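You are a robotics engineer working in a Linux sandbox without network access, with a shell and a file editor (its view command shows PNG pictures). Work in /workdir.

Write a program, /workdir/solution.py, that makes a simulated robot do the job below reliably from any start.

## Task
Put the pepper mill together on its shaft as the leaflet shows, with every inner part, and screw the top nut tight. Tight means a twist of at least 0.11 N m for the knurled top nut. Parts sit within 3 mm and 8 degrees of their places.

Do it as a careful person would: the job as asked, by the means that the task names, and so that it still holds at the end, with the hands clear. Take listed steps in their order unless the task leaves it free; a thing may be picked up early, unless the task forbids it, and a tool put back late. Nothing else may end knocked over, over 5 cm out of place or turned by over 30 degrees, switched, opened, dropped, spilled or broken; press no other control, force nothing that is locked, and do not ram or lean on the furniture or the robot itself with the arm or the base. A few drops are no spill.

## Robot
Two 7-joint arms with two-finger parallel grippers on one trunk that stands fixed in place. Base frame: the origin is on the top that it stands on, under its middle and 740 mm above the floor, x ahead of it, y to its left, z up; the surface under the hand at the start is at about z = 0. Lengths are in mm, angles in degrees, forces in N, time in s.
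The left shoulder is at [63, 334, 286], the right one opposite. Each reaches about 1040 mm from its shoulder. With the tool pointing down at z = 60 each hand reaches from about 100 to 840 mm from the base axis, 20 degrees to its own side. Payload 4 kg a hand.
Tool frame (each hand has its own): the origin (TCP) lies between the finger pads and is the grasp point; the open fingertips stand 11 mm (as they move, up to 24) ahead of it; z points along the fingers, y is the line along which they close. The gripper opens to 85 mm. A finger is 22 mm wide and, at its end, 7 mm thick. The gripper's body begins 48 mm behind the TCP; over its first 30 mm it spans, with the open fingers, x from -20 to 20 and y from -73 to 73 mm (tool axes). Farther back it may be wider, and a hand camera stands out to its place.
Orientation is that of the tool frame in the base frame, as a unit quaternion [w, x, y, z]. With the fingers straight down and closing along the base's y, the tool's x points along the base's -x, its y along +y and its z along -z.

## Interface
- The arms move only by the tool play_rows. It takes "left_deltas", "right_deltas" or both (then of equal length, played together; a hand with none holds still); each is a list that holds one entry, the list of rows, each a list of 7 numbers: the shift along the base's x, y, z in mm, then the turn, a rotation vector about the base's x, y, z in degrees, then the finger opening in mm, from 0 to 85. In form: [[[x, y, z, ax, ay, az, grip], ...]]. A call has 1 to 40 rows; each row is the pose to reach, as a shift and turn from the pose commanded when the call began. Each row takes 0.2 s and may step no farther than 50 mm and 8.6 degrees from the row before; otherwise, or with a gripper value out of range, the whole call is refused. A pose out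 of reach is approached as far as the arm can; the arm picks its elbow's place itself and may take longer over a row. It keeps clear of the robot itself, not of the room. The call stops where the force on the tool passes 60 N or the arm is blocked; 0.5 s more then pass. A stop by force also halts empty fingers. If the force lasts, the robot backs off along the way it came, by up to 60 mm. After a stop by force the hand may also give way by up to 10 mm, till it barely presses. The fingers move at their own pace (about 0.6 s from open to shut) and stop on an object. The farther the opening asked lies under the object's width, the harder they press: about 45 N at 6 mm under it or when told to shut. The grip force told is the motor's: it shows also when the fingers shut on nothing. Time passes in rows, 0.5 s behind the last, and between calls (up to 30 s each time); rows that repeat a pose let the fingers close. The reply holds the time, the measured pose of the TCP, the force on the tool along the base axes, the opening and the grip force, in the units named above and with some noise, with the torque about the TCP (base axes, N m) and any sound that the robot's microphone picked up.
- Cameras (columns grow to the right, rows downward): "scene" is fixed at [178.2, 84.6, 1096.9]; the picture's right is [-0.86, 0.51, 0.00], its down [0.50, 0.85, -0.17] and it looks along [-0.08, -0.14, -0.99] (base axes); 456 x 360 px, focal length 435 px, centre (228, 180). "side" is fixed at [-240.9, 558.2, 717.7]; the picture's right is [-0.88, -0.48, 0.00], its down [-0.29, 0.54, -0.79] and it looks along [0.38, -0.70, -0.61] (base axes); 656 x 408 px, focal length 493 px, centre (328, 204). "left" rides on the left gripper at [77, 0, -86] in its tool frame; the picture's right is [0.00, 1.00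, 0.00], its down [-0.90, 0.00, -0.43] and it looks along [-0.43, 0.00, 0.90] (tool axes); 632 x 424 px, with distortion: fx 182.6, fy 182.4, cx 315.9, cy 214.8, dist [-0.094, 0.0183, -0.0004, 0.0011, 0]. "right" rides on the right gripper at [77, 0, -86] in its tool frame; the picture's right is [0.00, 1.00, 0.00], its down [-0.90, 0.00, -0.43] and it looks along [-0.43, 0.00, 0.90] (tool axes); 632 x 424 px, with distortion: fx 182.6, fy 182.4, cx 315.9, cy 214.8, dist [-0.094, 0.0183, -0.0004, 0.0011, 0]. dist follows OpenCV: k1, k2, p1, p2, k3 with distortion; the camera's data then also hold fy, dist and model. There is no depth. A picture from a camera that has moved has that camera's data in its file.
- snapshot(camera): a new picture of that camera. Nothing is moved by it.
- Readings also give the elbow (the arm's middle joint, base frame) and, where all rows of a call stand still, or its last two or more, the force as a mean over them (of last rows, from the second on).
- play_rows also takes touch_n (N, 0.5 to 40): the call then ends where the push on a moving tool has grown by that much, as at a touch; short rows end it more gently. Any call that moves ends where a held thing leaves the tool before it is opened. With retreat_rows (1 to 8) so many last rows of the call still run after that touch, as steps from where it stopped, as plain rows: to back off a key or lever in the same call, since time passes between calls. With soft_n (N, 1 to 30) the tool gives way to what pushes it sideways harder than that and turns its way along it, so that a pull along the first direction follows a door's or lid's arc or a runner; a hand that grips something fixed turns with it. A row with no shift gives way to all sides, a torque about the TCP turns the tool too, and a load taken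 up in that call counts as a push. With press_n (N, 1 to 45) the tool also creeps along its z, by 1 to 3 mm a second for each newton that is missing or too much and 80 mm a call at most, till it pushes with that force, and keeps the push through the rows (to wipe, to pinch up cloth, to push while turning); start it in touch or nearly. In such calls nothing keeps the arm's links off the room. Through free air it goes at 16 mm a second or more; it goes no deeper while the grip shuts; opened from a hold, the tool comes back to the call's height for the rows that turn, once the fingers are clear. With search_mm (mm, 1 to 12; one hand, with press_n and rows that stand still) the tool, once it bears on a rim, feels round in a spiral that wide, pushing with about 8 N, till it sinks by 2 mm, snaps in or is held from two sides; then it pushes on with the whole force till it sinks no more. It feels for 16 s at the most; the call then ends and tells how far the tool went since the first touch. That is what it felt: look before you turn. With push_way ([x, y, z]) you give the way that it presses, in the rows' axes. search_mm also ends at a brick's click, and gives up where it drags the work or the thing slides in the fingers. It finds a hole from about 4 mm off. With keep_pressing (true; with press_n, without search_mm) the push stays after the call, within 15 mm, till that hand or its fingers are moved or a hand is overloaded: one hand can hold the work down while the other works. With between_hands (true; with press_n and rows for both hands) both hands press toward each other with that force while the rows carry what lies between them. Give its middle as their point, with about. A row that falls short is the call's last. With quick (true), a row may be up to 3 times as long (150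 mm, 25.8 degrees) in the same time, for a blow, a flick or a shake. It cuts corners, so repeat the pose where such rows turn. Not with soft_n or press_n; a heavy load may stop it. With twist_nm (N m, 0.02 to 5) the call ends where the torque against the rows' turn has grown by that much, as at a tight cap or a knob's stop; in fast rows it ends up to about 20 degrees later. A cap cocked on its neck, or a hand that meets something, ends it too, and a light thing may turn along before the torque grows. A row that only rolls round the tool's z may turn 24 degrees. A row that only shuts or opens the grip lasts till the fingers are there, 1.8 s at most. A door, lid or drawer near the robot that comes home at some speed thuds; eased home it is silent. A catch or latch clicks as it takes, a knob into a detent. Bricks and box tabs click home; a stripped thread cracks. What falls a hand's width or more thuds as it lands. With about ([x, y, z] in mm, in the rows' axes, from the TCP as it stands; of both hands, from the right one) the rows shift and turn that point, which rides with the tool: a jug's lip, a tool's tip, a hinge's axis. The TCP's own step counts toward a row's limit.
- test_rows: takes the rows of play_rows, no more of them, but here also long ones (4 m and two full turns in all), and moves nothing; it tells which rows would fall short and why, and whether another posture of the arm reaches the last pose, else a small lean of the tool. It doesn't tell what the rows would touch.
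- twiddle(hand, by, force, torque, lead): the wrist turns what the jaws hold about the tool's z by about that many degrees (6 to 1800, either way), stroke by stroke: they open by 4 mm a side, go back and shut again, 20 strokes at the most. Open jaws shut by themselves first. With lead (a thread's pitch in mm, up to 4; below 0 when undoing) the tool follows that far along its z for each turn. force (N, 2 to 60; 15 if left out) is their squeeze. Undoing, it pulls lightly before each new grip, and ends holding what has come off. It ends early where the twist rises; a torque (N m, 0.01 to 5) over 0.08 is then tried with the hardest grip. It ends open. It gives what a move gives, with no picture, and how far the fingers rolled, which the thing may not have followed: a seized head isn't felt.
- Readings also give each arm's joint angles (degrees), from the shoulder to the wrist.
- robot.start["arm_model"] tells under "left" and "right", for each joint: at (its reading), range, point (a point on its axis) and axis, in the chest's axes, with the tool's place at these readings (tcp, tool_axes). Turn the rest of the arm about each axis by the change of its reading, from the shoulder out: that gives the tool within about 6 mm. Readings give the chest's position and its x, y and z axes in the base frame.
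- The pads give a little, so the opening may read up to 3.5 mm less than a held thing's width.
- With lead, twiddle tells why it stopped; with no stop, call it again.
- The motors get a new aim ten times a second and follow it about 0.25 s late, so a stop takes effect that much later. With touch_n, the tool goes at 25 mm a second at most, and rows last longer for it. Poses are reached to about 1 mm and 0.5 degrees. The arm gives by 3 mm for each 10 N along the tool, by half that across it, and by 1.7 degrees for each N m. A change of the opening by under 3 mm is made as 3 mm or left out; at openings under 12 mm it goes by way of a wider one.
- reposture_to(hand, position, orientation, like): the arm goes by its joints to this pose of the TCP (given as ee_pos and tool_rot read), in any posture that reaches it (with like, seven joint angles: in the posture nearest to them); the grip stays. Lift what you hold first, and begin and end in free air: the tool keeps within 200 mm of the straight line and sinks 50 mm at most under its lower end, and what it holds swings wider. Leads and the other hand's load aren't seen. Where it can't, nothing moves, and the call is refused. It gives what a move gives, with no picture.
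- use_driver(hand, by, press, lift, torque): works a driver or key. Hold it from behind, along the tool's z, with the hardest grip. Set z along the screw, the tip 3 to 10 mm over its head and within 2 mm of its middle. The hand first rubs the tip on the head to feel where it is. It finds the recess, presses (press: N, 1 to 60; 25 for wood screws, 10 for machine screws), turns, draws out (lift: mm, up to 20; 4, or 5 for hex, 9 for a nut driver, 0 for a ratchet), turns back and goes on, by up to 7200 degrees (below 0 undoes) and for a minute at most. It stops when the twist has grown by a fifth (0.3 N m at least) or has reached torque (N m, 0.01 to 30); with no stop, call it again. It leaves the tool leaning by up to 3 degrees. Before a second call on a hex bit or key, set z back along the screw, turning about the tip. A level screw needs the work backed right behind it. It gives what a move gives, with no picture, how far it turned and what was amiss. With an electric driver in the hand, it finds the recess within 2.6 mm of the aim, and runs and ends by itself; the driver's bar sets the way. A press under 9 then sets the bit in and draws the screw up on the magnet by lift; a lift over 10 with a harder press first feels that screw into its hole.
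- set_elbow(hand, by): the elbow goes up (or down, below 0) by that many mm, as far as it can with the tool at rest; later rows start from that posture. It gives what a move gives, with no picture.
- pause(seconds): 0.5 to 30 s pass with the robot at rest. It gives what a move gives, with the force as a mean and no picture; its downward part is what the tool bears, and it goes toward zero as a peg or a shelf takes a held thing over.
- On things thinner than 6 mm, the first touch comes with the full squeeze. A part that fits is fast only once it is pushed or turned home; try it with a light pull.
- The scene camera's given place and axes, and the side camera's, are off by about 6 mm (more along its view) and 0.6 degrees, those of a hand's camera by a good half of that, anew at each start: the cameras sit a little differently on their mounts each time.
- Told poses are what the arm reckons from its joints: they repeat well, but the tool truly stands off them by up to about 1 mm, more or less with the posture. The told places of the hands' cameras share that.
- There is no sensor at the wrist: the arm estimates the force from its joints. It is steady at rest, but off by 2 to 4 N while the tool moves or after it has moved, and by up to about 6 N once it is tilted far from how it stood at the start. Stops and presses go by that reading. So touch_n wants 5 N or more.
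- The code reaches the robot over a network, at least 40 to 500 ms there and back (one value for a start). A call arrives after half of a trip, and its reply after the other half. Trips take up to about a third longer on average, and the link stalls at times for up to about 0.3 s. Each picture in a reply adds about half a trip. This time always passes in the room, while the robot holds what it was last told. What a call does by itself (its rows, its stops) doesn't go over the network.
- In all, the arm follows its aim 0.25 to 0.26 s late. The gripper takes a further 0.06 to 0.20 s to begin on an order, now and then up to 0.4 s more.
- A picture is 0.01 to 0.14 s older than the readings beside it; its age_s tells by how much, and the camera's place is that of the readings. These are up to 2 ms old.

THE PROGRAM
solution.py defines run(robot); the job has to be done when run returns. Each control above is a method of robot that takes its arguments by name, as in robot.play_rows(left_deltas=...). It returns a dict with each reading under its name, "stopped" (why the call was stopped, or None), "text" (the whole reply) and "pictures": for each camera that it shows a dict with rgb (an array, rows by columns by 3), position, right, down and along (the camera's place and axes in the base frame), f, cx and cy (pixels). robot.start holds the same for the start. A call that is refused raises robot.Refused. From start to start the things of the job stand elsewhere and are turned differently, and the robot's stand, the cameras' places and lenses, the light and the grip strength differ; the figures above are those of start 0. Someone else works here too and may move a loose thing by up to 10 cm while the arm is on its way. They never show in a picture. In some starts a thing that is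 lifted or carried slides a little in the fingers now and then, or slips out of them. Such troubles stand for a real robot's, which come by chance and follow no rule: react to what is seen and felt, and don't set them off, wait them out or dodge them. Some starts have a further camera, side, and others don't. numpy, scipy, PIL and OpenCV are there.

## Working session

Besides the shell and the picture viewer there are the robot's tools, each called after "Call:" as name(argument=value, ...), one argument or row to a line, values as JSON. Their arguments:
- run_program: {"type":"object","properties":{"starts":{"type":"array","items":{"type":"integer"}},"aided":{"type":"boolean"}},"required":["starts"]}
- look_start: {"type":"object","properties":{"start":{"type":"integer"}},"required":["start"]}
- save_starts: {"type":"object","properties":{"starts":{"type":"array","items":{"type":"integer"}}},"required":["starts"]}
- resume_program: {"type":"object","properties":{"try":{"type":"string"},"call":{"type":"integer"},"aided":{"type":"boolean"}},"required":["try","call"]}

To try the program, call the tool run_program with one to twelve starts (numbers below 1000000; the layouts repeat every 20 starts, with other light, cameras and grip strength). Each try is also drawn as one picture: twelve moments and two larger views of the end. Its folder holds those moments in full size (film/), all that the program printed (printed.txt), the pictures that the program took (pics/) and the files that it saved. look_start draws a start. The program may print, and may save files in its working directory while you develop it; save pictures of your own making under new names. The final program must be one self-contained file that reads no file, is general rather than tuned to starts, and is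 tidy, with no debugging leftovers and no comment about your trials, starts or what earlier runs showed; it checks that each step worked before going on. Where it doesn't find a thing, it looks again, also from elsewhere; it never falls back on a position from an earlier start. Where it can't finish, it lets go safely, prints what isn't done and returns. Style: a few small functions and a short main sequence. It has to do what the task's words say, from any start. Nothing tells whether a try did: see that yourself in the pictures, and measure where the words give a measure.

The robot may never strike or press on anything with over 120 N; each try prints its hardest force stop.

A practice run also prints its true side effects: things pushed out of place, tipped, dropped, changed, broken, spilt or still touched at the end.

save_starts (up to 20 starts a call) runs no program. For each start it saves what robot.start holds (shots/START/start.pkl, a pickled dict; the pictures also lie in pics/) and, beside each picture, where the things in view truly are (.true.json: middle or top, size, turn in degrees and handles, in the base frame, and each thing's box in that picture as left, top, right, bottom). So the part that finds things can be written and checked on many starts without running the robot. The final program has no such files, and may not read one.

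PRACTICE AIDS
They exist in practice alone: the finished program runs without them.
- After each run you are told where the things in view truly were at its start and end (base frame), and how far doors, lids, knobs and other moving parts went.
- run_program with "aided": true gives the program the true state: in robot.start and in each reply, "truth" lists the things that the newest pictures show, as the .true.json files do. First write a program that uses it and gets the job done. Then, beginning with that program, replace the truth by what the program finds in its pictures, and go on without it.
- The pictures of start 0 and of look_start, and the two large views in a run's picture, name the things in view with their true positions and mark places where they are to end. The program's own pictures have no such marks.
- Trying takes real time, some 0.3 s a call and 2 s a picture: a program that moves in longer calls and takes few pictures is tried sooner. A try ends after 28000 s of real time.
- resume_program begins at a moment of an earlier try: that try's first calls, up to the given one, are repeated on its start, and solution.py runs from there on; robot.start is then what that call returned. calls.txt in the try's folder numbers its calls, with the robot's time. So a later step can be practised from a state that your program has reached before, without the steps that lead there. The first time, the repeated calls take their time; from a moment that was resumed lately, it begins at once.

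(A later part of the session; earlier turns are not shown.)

```bash
cd /workdir && ls && wc -l src/* && cat bx.sh lg.sh tb.sh
```

```text
a.png
att.py
build_exp.sh
bx.sh
c1.py
c2.py
cal0.py
dat.py
dsc.py
dv.py
dv2.py
e3.py
e4.py
e5.py
e6.py
ed.py
ev.py
exp1.py
exp2.py
fake.py
fitc.py
fm.py
kin0.py
lab.py
lg.sh
lib0.py
mc.py
mc1.txt
mc2.txt
mc3.py
mk.py
mkres.py
ml.py
mock.py
mont.py
old
p0.txt
p1.txt
p2.txt
pics
plan20.py
rc.py
runs
s16.txt
s3.txt
set.pkl
shots
sm.sh
smoke.py
solution.py
src
start0
t.py
tb.sh
tr.py
v
vis.py
x1.py
x2.py
x3.py
x4.py
x5.py
x6.py
x7.py
x8.py
x9.py
x_dev.py
x_drop.py
x_truth.py
xr.py
   50 src/a_head.py
  107 src/b_parts.py
  355 src/c_motion.py
   95 src/d_cell.py
  199 src/e_eyes.py
  170 src/f_plans.py
  240 src/g_finding.py
  309 src/h_skills.py
 1525 total
cat src/a_head.py src/b_parts.py src/c_motion.py src/d_cell.py src/e_eyes.py src/f_plans.py src/g_finding.py $(ls src/h_*.py 2>/dev/null) "$@" > solution.py; python3 -c "import ast;ast.parse(open('solution.py').read())"
# sh lg.sh run start [from] [to]
awk -v a=${3:-0} -v b=${4:-99999} '$1+0>=a && $1+0<=b' runs/$1_start$2/log.txt | grep -v "reposture\|changed by as much" | cut -c1-${W:-200} | uniq -f2
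# troubles of a run: sh tb.sh RUN start...
r=$1; shift; for s in "$@"; do echo == $s; sh lg.sh $r $s | grep -E "TROUBLE|examine|search|LAY|stopped|reach|mouth|END" | grep -v "twist at the wrist" | sed -E 's/array//; s/ +/ /g' | cut -c1-${C:-170}; done
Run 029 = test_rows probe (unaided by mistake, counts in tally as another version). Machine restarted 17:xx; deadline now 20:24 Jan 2
POLE leans back: x=-0.265(z-90), r15. Robot's own check needs ~+22mm at arm bases.
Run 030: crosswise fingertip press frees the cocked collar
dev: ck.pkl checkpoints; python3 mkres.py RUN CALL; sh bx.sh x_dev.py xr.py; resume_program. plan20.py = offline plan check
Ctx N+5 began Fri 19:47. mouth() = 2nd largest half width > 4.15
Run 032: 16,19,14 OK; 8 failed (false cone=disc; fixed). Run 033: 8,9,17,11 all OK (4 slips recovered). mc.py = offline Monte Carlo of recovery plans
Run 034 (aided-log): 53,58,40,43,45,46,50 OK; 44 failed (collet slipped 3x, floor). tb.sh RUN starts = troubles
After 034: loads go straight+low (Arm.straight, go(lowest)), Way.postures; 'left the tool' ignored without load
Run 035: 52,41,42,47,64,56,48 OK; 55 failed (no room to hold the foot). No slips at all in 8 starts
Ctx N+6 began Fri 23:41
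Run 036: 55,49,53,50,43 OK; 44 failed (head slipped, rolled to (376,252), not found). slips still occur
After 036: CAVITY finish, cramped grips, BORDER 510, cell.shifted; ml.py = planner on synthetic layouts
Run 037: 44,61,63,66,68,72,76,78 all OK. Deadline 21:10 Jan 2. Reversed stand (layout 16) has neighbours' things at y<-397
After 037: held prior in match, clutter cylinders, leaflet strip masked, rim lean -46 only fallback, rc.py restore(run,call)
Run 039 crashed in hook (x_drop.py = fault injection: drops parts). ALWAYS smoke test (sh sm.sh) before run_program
```

```bash
cd /workdir && cat src/a_head.py src/b_parts.py src/c_motion.py src/d_cell.py
```

```text
"""Puts the pepper mill together on its shaft and screws the top nut tight.

Lengths are in mm and angles in degrees, in the robot's base frame.
"""
from collections import Counter, namedtuple
from contextlib import suppress
from functools import lru_cache
from itertools import product

import cv2
import numpy as np
from scipy.optimize import least_squares, linear_sum_assignment
from scipy.spatial import ConvexHull
from scipy.spatial.transform import Rotation, Slerp

UP = np.array([0.0, 0.0, 1.0])
FLAT = np.array([1.0, 1.0, 0.0])
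YAWS = np.arange(0.0, 360.0, 15.0)
CAMERA = np.array([77.0, 0.0, -86.0])
TRAVEL_Z = 215.0
SHAFT_TOP = 159.0
SQUARE_TOP = 138.0
LOWEST_OVER_SHAFT = 114.0
STROKE = 150
BORDER = 510.0
GRAIN = 3.0
EASY = 35.0
FAIR, GOOD, SURE = 0.3, 1.0, 1.7
GRID_STEP = 3.0
GRID = np.stack(np.meshgrid(np.arange(-450, 600, GRID_STEP), np.arange(-540, 541, GRID_STEP), 0.0, indexing="ij"), -1)[:, :, 0]


class Trouble(Exception):
    """A step did not work."""


class Refusal(Trouble):
    """The robot would not do a call."""


def attempt(step, *arguments):
    """Takes a step; returns whether it worked, and tells of its trouble if not."""
    try:
        step(*arguments)
    except Trouble as trouble:
        print(f"Trouble: {trouble}")
        return False
    return True


# ---------------------------------------------------------------- the parts

# Warmth, greenness and brightness of each finish, as logarithms against the table's: facing sideways, then up.
WALNUT, MAPLE, NYLON, BLACK, BRASS, STEEL, IRON, WIRE, HOLE, CAVITY = range(10)
FINISHES = np.float32([
    [[0.72, -0.08, -0.80], [0.78, -0.07, -0.32]],
    [[0.64, 0.01, 0.00], [0.71, 0.02, 0.50]],
    [[0.42, -0.03, 0.15], [0.48, -0.03, 0.65]],
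    [[0.15, -0.02, -0.70], [0.39, -0.04, -0.42]],
    [[0.95, 0.13, -0.35], [1.08, 0.13, 0.22]],
    [[0.16, -0.01, -0.25], [0.45, -0.03, 0.35]],
    [[0.18, -0.03, -0.42], [0.39, -0.04, 0.10]],
    [[0.33, -0.02, 0.00], [0.35, -0.02, 0.10]],
    [[0.40, -0.03, -0.45], [0.40, -0.03, -0.45]],
    [[1.08, -0.04, -1.40], [1.08, -0.04, -1.40]]])
SPREAD = np.float32([0.13, 0.04, 0.3])
EVENNESS = np.float32([0.6, 1, 1, 1, 0.25, 1, 1, 1, 0.5, 0.5])


class Place(namedtuple("Place", "origin turn")):
    """A frame: the middle of a part's bottom with z along its axis, or a tool's."""

    def __matmul__(self, inner):
        return Place(self.at(inner.origin), self.turn * inner.turn)

    def at(self, points):
        return self.origin + self.turn.apply(points)

    def inverse(self):
        return Place(-self.turn.inv().apply(self.origin), self.turn.inv())

    def shifted(self, shift):
        return Place(self.origin + shift, self.turn)

    @property
    def axis(self):
        return self.turn.apply(UP)

    @property
    def tilt(self):
        return np.degrees(np.arccos(np.clip(self.axis[2], -1, 1)))

    @property
    def heading(self):
        return np.degrees(np.arctan2(self.axis[1], self.axis[0]))


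class Part:
    """A turned part.

    Its seat is the height of its bottom in the mill, and its band (width, from, to) is where it is gripped.
    The corners of its outline are (radius, height), with a third number where the finish changes.
    It can lie at the given tilts, and a reversible one is the same either way up. It may stand proud of its seat when it
    is let go; press is the finger opening and the force with which it is then pushed home.
    """

    def __init__(self, name, seat, band, outline, lying=(90,), reversible=False, square=False, proud=4, press=None):
        self.name, self.seat, self.band, self.lying = name, seat, band, lying
        self.reversible, self.square, self.proud, self.press = reversible, square, proud, press
        self.corners = np.array([corner[:2] for corner in outline], float)
        self.sides = np.roll(self.corners, -1, 0) - self.corners
        self.finishes = np.array([[c[2] for c in outline[:k + 1] if len(c) > 2][-1] for k in range(len(outline))])
        self.width, (self.radius, self.height) = band[0], self.corners.max(0)
        self.ends = self.height, self.height / 2, self.height / 2
        self.shoulder = max((z for r, z in self.corners if r > self.width / 2 + 2), default=-np.inf)
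        self.tipping = np.degrees(np.arctan2(self.corners[1, 0], self.height / 2))
        self.cylinders = [(self.radius, 0.0, self.height)] if seat else [(self.radius, 0.0, 18.0), (4.0, 18.0, self.height)]
        self.spheres = np.array([(point.real, point.imag, z, GRAIN) for radius, low, high in self.cylinders
                                 for z in np.linspace(low + GRAIN, high - GRAIN, int((high - low) / 35) + 2)
                                 for point in np.r_[0, (radius - GRAIN) * np.exp(2j * np.pi * np.linspace(0, 1, int(radius / 2.5), False))]])

    def resting(self, xy, tilt=0.0, heading=0.0):
        """The place of the part on the table with its middle over xy and its top tilted toward heading."""
        turn = Rotation.from_euler("ZY", [heading, tilt], degrees=True)
        height = (self.corners @ [abs(np.sin(np.radians(tilt))), -np.cos(np.radians(tilt))]).max()
        return Place(np.r_[xy[:2], height] - turn.apply(UP) * FLAT * self.height / 2, turn)

    def middle(self, place):
        return place.at(self.height / 2 * UP)


FOOT, CONE, RING, SPRING, BODY, COLLAR, BUSH, DISC, HEAD, COLLET, NUT = PARTS = [
    Part("foot", 0, (6, 112, 134), lying=(100,), outline=[
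        (0, 0, WALNUT), (27, 0), (27, 14), (25.5, 18), (17.5, 18), (17.5, 10, STEEL), (3.4, 10), (3.4, 138), (2.8, 159), (0, 159)]),
    Part("grinding cone", 10, (22, 1.5, 7), lying=(90, 109), square=True, outline=[
        (4, 0, IRON), (11, 0), (10, 8), (8, 16), (4, 16, HOLE)]),
    Part("grinding ring", 10, (33, 7, 18), reversible=True, outline=[
        (12.5, 0, STEEL), (16.5, 0), (16.5, 18), (12, 18, HOLE)]),
    Part("spring", 26, (13, 7, 18), reversible=True, outline=[
        (4.5, 0, WIRE), (6.5, 0), (6.5, 18), (4.5, 18, HOLE)]),
    Part("body", 18, (33, 79, 92), lying=(92,), press=(22, 15), outline=[
        (17, 0, WALNUT), (26, 0), (26, 10), (20, 50), (24, 76), (16.5, 76), (16.5, 92), (13, 92, CAVITY), (13, 20), (17, 20)]),
    Part("collar", 94, (51, 1.5, 10), reversible=True, proud=15, press=(39, 15), outline=[
        (17, 0, MAPLE), (25.5, 0), (25.5, 10), (17, 10)]),
    Part("guide bush", 101.5, (32, 10, 17), lying=(68, 90), proud=8, press=(14, 45), outline=[
        (5, 0, NYLON), (12.5, 0), (12.5, 8.5), (16, 8.5), (16, 17), (4.5, 17, HOLE)]),
    Part("drive disc", 118, (30, 1.5, 9), square=True, press=(14, 15), outline=[
        (4, 0, BLACK), (15, 0), (15, 9), (4, 9, HOLE)]),
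    Part("head", 104, (52, 10, 24), lying=(90, 130), press=(14, 15), outline=[
        (17.5, 0, WALNUT), (23, 0), (23, 6), (26, 19), (22, 32), (12, 39), (4.5, 40), (4.5, 26, CAVITY), (17.5, 26)]),
    Part("collet", 144, (21, 1.5, 8), press=(12, 15), outline=[
        (4.6, 0, BRASS), (11, 0), (10.7, 5), (9.1, 8), (3.5, 8)]),
    Part("top nut", 152, (21, 2, 10), lying=(90, 149), proud=9, press=(0, 0), outline=[
        (3, 0, STEEL), (8, 0), (10.5, 1.3), (10.3, 13.8), (4.5, 17.3), (0, 18), (0, 12, HOLE), (3, 12)]),
]


# ---------------------------------------------------------------- geometry and clearance

# The robot's post as upright cylinders (x, y, radius, bottom, top): its base, its plate and its leaning pole.
POST = [(0, 0, 52, 0, 38), (0, 0, 36, 0, 80), (-75, 0, 32, 78, 118), (-35, 0, 30, 78, 100), (30, 0, 29, 78, 100),
        (60, 13, 18, 78, 100), (60, -13, 18, 78, 100), *((0.265 * (50 - z), 0, 26 + z / 25, z, z + 80) for z in range(90, 900, 80))]


def attitude(yaw, lean=0.0):
    """The tool pointing down, turned by yaw; with a lean above 0 its camera is on the upper side."""
    angles = np.stack(np.broadcast_arrays(yaw, np.add(lean, 180.0)), axis=-1)
    return Rotation.from_euler("ZY", angles, degrees=True)


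def fingertip(opening):
    """How far the fingertips stand ahead of the TCP."""
    return 24.0 - 0.9 * (57.0 - np.sqrt(57.0 ** 2 - (opening / 2 - 4.7) ** 2))


def hand_spheres(opening):
    """Spheres (x, y, z, radius; tool frame) that cover the gripper, its cameras and the wrist."""
    y, tip = opening / 2, fingertip(opening)
    half = [(x, y + 3.5, tip - back, 3.5) for x in (-7.5, 0, 7.5) for back in (3.5, 12)]
    half += [(x, *rest) for x in (-6, 6) for rest in (
        (y + 6, tip - 24, 6), (y + 15, tip - 42, 13), (0.6 * y + 30, tip - 62, 13), (0.3 * y + 47, tip - 86, 13))]
    half += [(0, 20, -68, 20), (56, 24, -155, 27), (-44, 6, -94, 17), (80, 4, -95, 22)]
    axis = [(0, 0, z, r) for z, r in ((-112, 40), (-150, 42), (-190, 46), (-230, 48), (-270, 48))]
    return np.array(half + [(x, -y, z, r) for x, y, z, r in half] + axis)


def cylinder_gaps(points, cylinders):
    """Distances from points to the nearest of some upright cylinders (x, y, radius, bottom, top)."""
    x, y, radius, bottom, top = np.array(cylinders, np.float32).T
    p = points[..., None].astype(np.float32)
    out = np.hypot(p[..., 0, :] - x, p[..., 1, :] - y) - radius
    up = np.maximum(bottom - p[..., 2, :], p[..., 2, :] - top)
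    return (np.hypot(np.maximum(out, 0), np.maximum(up, 0)) + np.minimum(np.maximum(out, up), 0)).min(-1)


def spheres_over(cylinders):
    """Spheres (x, y, z, radius) that cover upright cylinders."""
    return np.array([(x, y, z, 1.1 * r + 1) for x, y, r, low, high in cylinders
                     for z in np.linspace(low, high, 2 * int((high - low) / r / 0.8) + 3)[1::2]]).reshape(-1, 4)


def room_gaps(points, leaflet):
    """Distances from points to the leaflet (the place of its front edge), the wall behind it and the neighbours' work."""
    x, y, z = np.moveaxis(points, -1, 0)
    neighbours = np.maximum(BORDER - np.abs(y), z - np.where(np.abs(y) > 560, 280, 115))
    if leaflet is None:
        return np.min([neighbours, z - 270, 510 - x], axis=0)
    back, side, _ = np.moveaxis((points - leaflet.origin) @ leaflet.turn.as_matrix(), -1, 0)
    wedge = np.max([0.5 * z - 0.866 * back, np.abs(side) - 210, z - 270], axis=0) - 3
    wall = abs(leaflet.origin[0]) + 210 - np.sign(leaflet.origin[0]) * x
    return np.min([neighbours, wedge, wall], axis=0)


class Chain:
    """An arm's kinematics, for many postures at once."""

    def __init__(self, model, chest):
        self.at, self.range = np.array(model["at"]), np.array(model["range"])
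        self.axis = np.array(model["axis"]) / np.linalg.norm(model["axis"], axis=1)[:, None]
        self.point, self.tcp = np.add(model["point"], chest), np.add(model["tcp"], chest)
        self.tool = Rotation.from_matrix(np.transpose(model["tool_axes"])).as_matrix()
        self.base = (*self.point[0, :2], 48, 0, 335)
        self.column = [self.base, (*self.point[0, :2], 71, 70, 700)]

    def forward(self, q):
        """TCPs, tool axes, joint points and joint axes of the postures q."""
        turn, shift, points, axes = np.tile(np.eye(3), (len(q), 1, 1)), 0.0, [], []
        for i in range(7):
            points.append(turn @ self.point[i] + shift)
            axes.append(turn @ self.axis[i])
            turn = turn @ Rotation.from_rotvec(np.outer(q[:, i] - self.at[i], self.axis[i]), degrees=True).as_matrix()
            shift = points[-1] - turn @ self.point[i]
        return turn @ self.tcp + shift, turn @ self.tool, np.stack(points, 1), np.stack(axes, 1)

    def solve(self, tcp, axes, q=None):
        """Postures with the elbow up (or near q) for these poses, and which of them get there."""
        fresh = q is None
        if fresh:
            x, y, _ = (tcp - 309 * axes[:, :, 2] - self.point[0]).T
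            q = np.tile([0.0, 25, 0, 110, 0, 45, 0], (len(axes), 1))
            q[:, 0] = np.degrees(np.arctan2(y, x)) * self.axis[0, 2]
        for _ in range(30 if fresh else 8):
            at, tool, points, joints = self.forward(q)
            miss = np.c_[(tcp - at) / 200, Rotation.from_matrix(axes @ tool.transpose(0, 2, 1)).as_rotvec()]
            jacobian = np.concatenate([np.cross(joints, at[:, None] - points) / 200, joints], 2)
            weighted = jacobian * np.array([1, 1, 0.05, 1, 1, 1, 3])[:, None]
            square = weighted.transpose(0, 2, 1) @ jacobian + 1e-3 * np.eye(6)
            step = np.degrees(weighted @ np.linalg.solve(square, miss[..., None]))[..., 0]
            q = q + step / np.maximum(1, np.abs(step).max(1) / 25)[:, None]
            q[:, 6] = (q[:, 6] + 180) % 360 - 180
            flip = fresh & (np.abs(q[:, 4]) > 50) & (np.maximum(np.abs(q[:, 4]), 65) + np.abs(q[:, 6]) > 225)
            q[flip, 4:] = q[flip, 4:] * [1, -1, 1] - np.sign(q[flip, 4:]) * [180, 0, 180]
            q[:, :6] = np.clip(q[:, :6], self.range[:6, 0] + 3, self.range[:6, 1] - 3)
        return q, (np.linalg.norm(miss, axis=1) < 0.005) & (np.abs(q[:, 6]) < 160)

    def spheres(self, q, hand):
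        """Centres and radii of spheres that cover the hand, the forearm and the upper arm."""
        tcp, tool, points, _ = self.forward(q)
        links = [points[:, a] + k * (points[:, b] - points[:, a])
                 for a, b, ks in ((5, 3, np.arange(0, 1, 0.2)), (3, 1, np.arange(0, 0.9, 0.12))) for k in ks]
        centres = np.concatenate([tcp[:, None] + hand[:, :3] @ tool.transpose(0, 2, 1), np.stack(links, 1)], 1)
        return centres, np.r_[hand[:, 3], np.full(len(links), 52.0)]


# ---------------------------------------------------------------- an arm

# A way is a path of the TCP at one turn, with the postures along it. A load is a part, its place in the tool's
# frame, its width between the pads, the tilt at which it is to be set down (None if it is to go on the shaft), how
# much is wrong with holding it so, and the parts that ride on it.
Way = namedtuple("Way", "score arm postures path turn")
Load = namedtuple("Load", "part place width goal flaw riders", defaults=[None, 0.0, ()])


def shape_of(opening, load=None):
    """Spheres that cover a hand and what it holds."""
    if load is None:
        return hand_spheres(opening)
    spheres = np.vstack([load.part.spheres, *(rider.spheres + [0, 0, rider.seat, 0] for rider in load.riders)])
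    return np.vstack([hand_spheres(opening), np.c_[load.place.at(spheres[:, :3]), spheres[:, 3]]])


class Arm:
    """One arm with its gripper and camera."""

    def __init__(self, cell, name):
        self.cell, self.name, self.side = cell, name, 1 if name == "left" else -1
        self.chain = Chain(cell.state["arm_model"][name], cell.state["chest position"])
        self.rest = self.chain.solve(np.array([[110.0, 630 * self.side, 420]]), attitude([90 * self.side]).as_matrix())[0][0]
        self.opening, self.load, self.mount = 85.0, None, np.zeros(6)
        self.waiting, self.parked, self.came = self.rest, False, None

    def read(self, what):
        return np.array(self.cell.state[f"{self.name}_{what}"], float)

    @property
    def joints(self):
        return self.read("joint angles")

    @property
    def tcp(self):
        return self.read("ee_pos")

    @property
< truncated lines 304-329 >
..._gaps(centres, obstacles), room_gaps(centres, self.cell.leaflet), table], axis=0)
        own = cylinder_gaps(centres[:, :len(shape)], self.chain.column)
        return np.minimum((gaps - radii).min(1), (own - shape[:, 3]).min(1))

    def ways(self, paths, turns, shape, skip=(), cost=0.0, start=None):
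        """Those tool paths (candidates, waypoints, 3) that the arm can follow at their turns, the best first.

        After troubles the order is shaken, so that a way that fails is not taken again and again.
        """
        obstacles = self.cell.obstacles(skip) + self.other.cylinders(self.other.waiting)
        alive, axes, gap = np.arange(len(paths)), turns.as_matrix(), np.full(len(paths), np.inf)
        postures, q = np.zeros((*paths.shape[:2], 7)), None
        for k in range(paths.shape[1]):
            q, reached = self.chain.solve(paths[alive, k], axes[alive], q)
            postures[alive, k], gap[alive] = q, np.minimum(gap[alive], self.clearance(q, shape, obstacles))
            keep = reached & (gap[alive] > 0) & (k == 0 or np.abs(q - postures[alive, k - 1]).max(1) < 45)
            alive, q = alive[keep], q[keep]
            if not len(alive):
                return []
        strain = np.maximum(np.abs(q[:, [3, 5, 6]]) - [135, 100, 130], 0).sum(1) + np.maximum(30 - q[:, 3], 0)
        effort = 0.025 * np.abs(postures[alive, 0] - (self.joints if start is None else start)).max(1) + 4 * (q[:, 5] < 10)
        chance = min(self.cell.troubles, 6) * self.cell.random.uniform(-1, 1, len(q))
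        score = (cost + 150 / (np.abs(gap) + 1))[alive] + 0.3 * strain + effort + chance
        return [Way(score[i], self, postures[alive[i]], paths[alive[i]], turns[int(alive[i])]) for i in np.argsort(score)]

    def play(self, poses, **options):
        """Follows the poses (TCP, turn, opening); returns why the arm was stopped, or None."""
        for first in range(0, len(poses), 40):
            rows = [[*map(float, tcp - self.tcp), *map(float, (turn * self.turn.inv()).as_rotvec(degrees=True)), float(opening)]
                    for tcp, turn, opening in poses[first:first + 40]]
            self.opening = rows[-1][6]
            stopped = self.cell.call("play_rows", **{f"{self.name}_deltas": [rows]}, **options)
            if stopped:
                return stopped

    def reach(self, points=None, turn=None, opening=None, step=30.0, spin=7.0, hold=1, **options):
        """Goes in straight lines through points, turning on the first; returns why it was stopped, or None."""
        points = np.vstack([self.tcp, self.tcp if points is None else points])
        swing = np.zeros(3) if turn is None else (turn * self.turn.inv()).as_rotvec()
        counts = np.linalg.norm(np.diff(points, axis=0), axis=1) // step + 1
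        counts[0] = max(counts[0], np.degrees(np.linalg.norm(swing)) // spin + 1)
        tcps = [tcp for a, b, count in zip(points, points[1:], counts) for tcp in np.linspace(a, b, int(count) + 1)[1:]]
        return self.play([(tcp, Rotation.from_rotvec(min(k / counts[0], 1) * swing) * self.turn, self.opening if opening is None else opening)
                          for k, tcp in enumerate(tcps + hold * tcps[-1:], 1)], **options)

    def move(self, *pose, **options):
        """Like reach, where nothing should be in the way."""
        stopped = self.reach(*pose, **options)
        if stopped:
            raise Trouble(stopped)

    def settle(self, tcp, turn):
        """Moves to a pose nearby and trims what is left of the error."""
        for _ in range(4):
            self.move(tcp, turn, step=15.0, hold=2)
            if np.linalg.norm(self.tcp - tcp) < 0.4:
                return

    def straight(self, start, goal, load):
        """Whether a load can go in a straight line from the posture start to the posture goal, with the other arm parked."""
        q = np.linspace(start, goal, 40)
        tcps, tools, _, _ = self.chain.forward(q[[0, -1]])
        axes = Slerp([0, 39], Rotation.from_matrix(tools))(np.arange(40)).as_matrix()
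        for _ in range(2):
            q, reached = self.chain.solve(np.linspace(*tcps, 40), axes, q)
        obstacles = self.cell.obstacles(self.cell.group(load.part, load.place)) + self.other.cylinders(self.other.rest)
        smooth = reached.all() and np.abs(np.diff(q, axis=0)).max() < 15 and np.abs(q[:, 5]).min() > 10
        return smooth and self.clearance(q, shape_of(load.width, load), obstacles).min() > 18

    def route(self, start, goal, shape, other):
        """Postures that lead clear of everything from start to goal, with the other arm in the posture other; or None."""
        ends, obstacles = np.array([start, goal]), self.cell.obstacles() + self.other.cylinders(other)
        slack, levels = self.clearance(ends, shape, obstacles) - 2, self.chain.forward(ends)[0][:, 2]

        def free(a, b):
            path = np.linspace(a, b, int(np.abs(b - a).max() / 2.5) + 2)
            heights = self.chain.forward(path)[0][:, 2]
            if heights.min() < levels.min() - 15 or heights.max() > max(levels.max() + 100, 600):
                return False
            need = np.minimum(20, (slack + 0.5 * np.abs(path[:, None] - ends).max(2)).min(1))
            return (self.clearance(path, shape, obstacles) >= need).all()

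        if free(*ends):
            return ends
        random = self.cell.random
        for spread in (0.2, 0.4, 0.6, 0.8, 1.0, 1.0):
            vias = start + random.uniform(-0.2, 1.2, (60, 1)).clip(0, 1) * (goal - start)
            vias += spread * (random.normal(size=(60, 7)) * [30, 20, 8, 20, 15, 25, 40] + [0, -20, 0, 20, 0, 0, 0])
            vias = np.clip(vias, self.chain.range[:, 0] + 5, self.chain.range[:, 1] - 5)
            vias = vias[self.clearance(vias, shape, obstacles) > 25]
            routes = [np.array([start, a, b, goal]) for a, b in product(
                [via for via in vias if free(start, via)], [via for via in vias if free(via, goal)])]
            for route in sorted(routes, key=lambda route: np.linalg.norm(np.diff(route, axis=0), axis=1).sum())[:40]:
                if free(*route[1:3]):
                    return route

    def trace(self, route, opening):
        """Leads the tool along the path that it takes when the joints follow a route."""
        tcps, tools, _, _ = self.chain.forward(np.vstack([np.linspace(a, b, 300) for a, b in zip(route, route[1:])]))
        turns = Rotation.from_matrix(tools)
        effort = np.cumsum(np.r_[0, np.maximum(np.linalg.norm(np.diff(tcps, axis=0), axis=1) / 36,
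                                               (turns[1:] * turns[:-1].inv()).magnitude() / np.radians(6.5))])
        picks = np.searchsorted(effort, np.linspace(0, effort[-1], int(effort[-1]) + 2)[1:] - 1e-9)
        self.play([(tcps[i], turns[int(i)], opening) for i in [*picks, picks[-1], picks[-1]]])

    def reposture(self, goal):
        """Goes by the joints to a posture nearby; returns whether the robot found a way."""
        tcp, tool, _, _ = self.chain.forward(goal[None])
        with suppress(Refusal):
            self.cell.call("reposture_to", hand=self.name, position=tcp[0].tolist(), like=goal.tolist(),
                           orientation=np.roll(Rotation.from_matrix(tool[0]).as_quat(), 1).tolist())
            return True

    def hop(self, route, opening):
        """Follows a route by the joints."""
        self.reach(opening=opening)
        for a, b in zip(route, route[1:]):
            for posture in np.linspace(a, b, int(np.abs(b - a).max() / 60) + 2)[1:]:
                if not self.reposture(posture):
                    self.trace([self.joints, posture], opening)

    def travel(self, goal, opening):
        """Takes the arm to the posture goal; by its joints if the wrist has to straighten or the tool gets stuck on the way."""
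        self.parked = False
        for stuck in (False, True):
            route = self.route(self.joints, goal, shape_of(max(opening, self.opening), self.load), self.other.joints)
            if route is None:
                break
            bent = route[:, 5].min() > 10 or route[:, 5].max() < -10
            (self.trace if bent and not stuck else self.hop)(route, opening)
            if np.linalg.norm(self.tcp - self.chain.forward(goal[None])[0]) < 40:
                if np.abs(self.joints - goal)[[1, 3, 4, 5, 6]].max() > 15:
                    self.reposture(goal)
                return
        raise Trouble(f"the {self.name} arm found no way through")

    def park(self):
        """Takes the arm out to its own side."""
        if not self.parked:
            self.withdraw()
            self.travel(self.rest, self.opening)
            self.parked = True

    def go(self, way, opening, lowest=0):
        """Takes the arm to a way, with the other one parked; empty fingers open to opening.

        A load goes straight and no higher than it has to, and may join the way as far down as the waypoint lowest.
        """
        for level in (3, 2, 1, 0) if self.load and self.came else ():
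            start = self.chain.solve(self.way_out(level)[-1:], self.turn.as_matrix()[None], self.joints[None])[0][0]
            if self.straight(start, way.postures[min(level, lowest)], self.load):
                self.withdraw(level)
                self.came = way, opening
                return self.move(way.path[min(level, lowest)], way.turn)
        self.withdraw()
        self.other.park()
        self.travel(way.postures[0], self.opening if self.load else opening)
        self.came = way, opening

    def let_go(self):
        """Opens the fingers as far as there is room for on the way by which they came."""
        self.load = None
        self.move(opening=self.came[1], hold=3)

    def way_out(self, level):
        """The points from the TCP back up the way by which the hand came, as far as the waypoint level."""
        path = self.came[0].path[::-1]
        aside = self.tcp - [np.interp(self.tcp[2], path[:, 2], column) for column in path.T]
        above = (path[:, 2] > self.tcp[2] + 3) & (np.arange(len(path))[::-1] >= level)
        return np.vstack([self.tcp, path[above] + aside * FLAT])

    def withdraw(self, level=0):
        if self.came:
            if not self.load and self.opening < self.came[1]:
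                self.let_go()
            points = self.way_out(level)[1:]
            stopped, self.came = len(points) and self.reach(points), None
            if stopped:
                raise Trouble(stopped)

    def look(self):
        return self.cell.look(self.name, self.mount)


# ---------------------------------------------------------------- the cell

class Cell:
    """The robot and what it knows of the table.

    The stack is the foot with the parts on its shaft; seated is the last of them that is known to be in its place.
    Fallen parts may lie any way up, and shifted ones were brought into the open; trail is the last known place of a part that went missing.
    Jaws is the line along which the fingers stood when they last worked at the mill.
    """

    def __init__(self, robot):
        self.robot, self.state = robot, dict(robot.start)
        self.leaflet, self.edges, self.clutter = None, None, []
        self.places, self.stack, self.seated, self.jaws = {}, [FOOT], FOOT, np.zeros(3)
        self.surveyed = self.tight = False
        self.fallen, self.shifted, self.trail = set(), set(), FOOT.resting([200.0, 0.0])
        self.troubles, self.vain_searches, self.random = 0, 0, np.random.default_rng(0)
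        self.arms = [Arm(self, "left"), Arm(self, "right")]

    def call(self, control, **arguments):
        """Works a control of the robot and checks that no load was lost; returns why it was stopped, or None."""
        try:
            reply = getattr(self.robot, control)(**arguments)
        except self.robot.Refused as refusal:
            raise Refusal(f"{control} was refused: {refusal}") from refusal
        self.state.update(reply)
        stopped, arm = reply.get("stopped"), self.carrier
        if arm and arm.read("grip_width") < arm.load.width - 4.5:
            part, self.trail, arm.load = arm.load.part, arm.held, None
            raise Trouble(f"the {part.name} slipped out of the fingers")
        if arm and stopped and "left the tool" in stopped:
            raise Trouble(stopped)
        return stopped or next((line for line in reply["text"].splitlines() if "out of reach" in line), None)

    def look(self, camera, mount=np.zeros(6)):
        self.call("snapshot", camera=camera)
        blockers = [spheres_over(POST + [arm.chain.base for arm in self.arms])]
        for arm in self.arms:
            centres, radii = arm.chain.spheres(arm.joints[None], hand_spheres(arm.read("grip_width")))
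            blockers.append(np.c_[centres[0] + arm.tcp - arm.chain.forward(arm.joints[None])[0], radii])
        return View(self.state["pictures"][camera], np.vstack(blockers), mount)

    @property
    def carrier(self):
        """The arm that holds a part, or None."""
        return next((arm for arm in self.arms if arm.load), None)

    @property
    def carried(self):
        return self.group(self.carrier.load.part, self.carrier.held) if self.carrier else {}

    @property
    def missing(self):
        return [part for part in PARTS if part not in [*self.places, *self.carried, *self.stack[1:]]]

    @property
    def mill(self):
        return self.places[FOOT].origin

    def group(self, part, place):
        """A part at a place; the foot comes with all that is on its shaft."""
        return {each: Place(place.at(each.seat * UP), place.turn) for each in self.stack} if part is FOOT else {part: place}

    def put(self, part, place):
        self.places.update(self.group(part, place))

    def forget(self, part):
        self.trail = self.places[part]
        for each in self.group(part, self.places[part]):
            del self.places[each]

    def stack_up(self, part):
        self.stack.append(part)
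        self.put(FOOT, self.places[FOOT])

    def unstack(self):
        self.forget(self.stack.pop())

    def inland(self, points):
        """How far points lie inside the edges of the table."""
        return -(points[..., :2] @ self.edges[:, :2].T + self.edges[:, 2]).max(-1)

    def obstacles(self, skip=()):
        """Upright cylinders that cover the camera post, the clutter and the parts."""
        cylinders = POST + self.clutter
        for part, place in self.places.items():
            for radius, low, high in () if part in skip else part.cylinders:
                cuts = np.linspace(low, high, 2 + int(place.tilt > 1) * int((high - low) / 25))
                for a, b in zip(place.at(np.outer(cuts[:-1], UP)), place.at(np.outer(cuts[1:], UP))):
                    rim = radius * np.sin(np.radians(place.tilt))
                    cylinders.append((*(a + b)[:2] / 2, np.hypot(radius, np.hypot(*(a - b)[:2]) / 2),
                                      min(a[2], b[2]) - rim, max(a[2], b[2]) + rim))
        return cylinders
```

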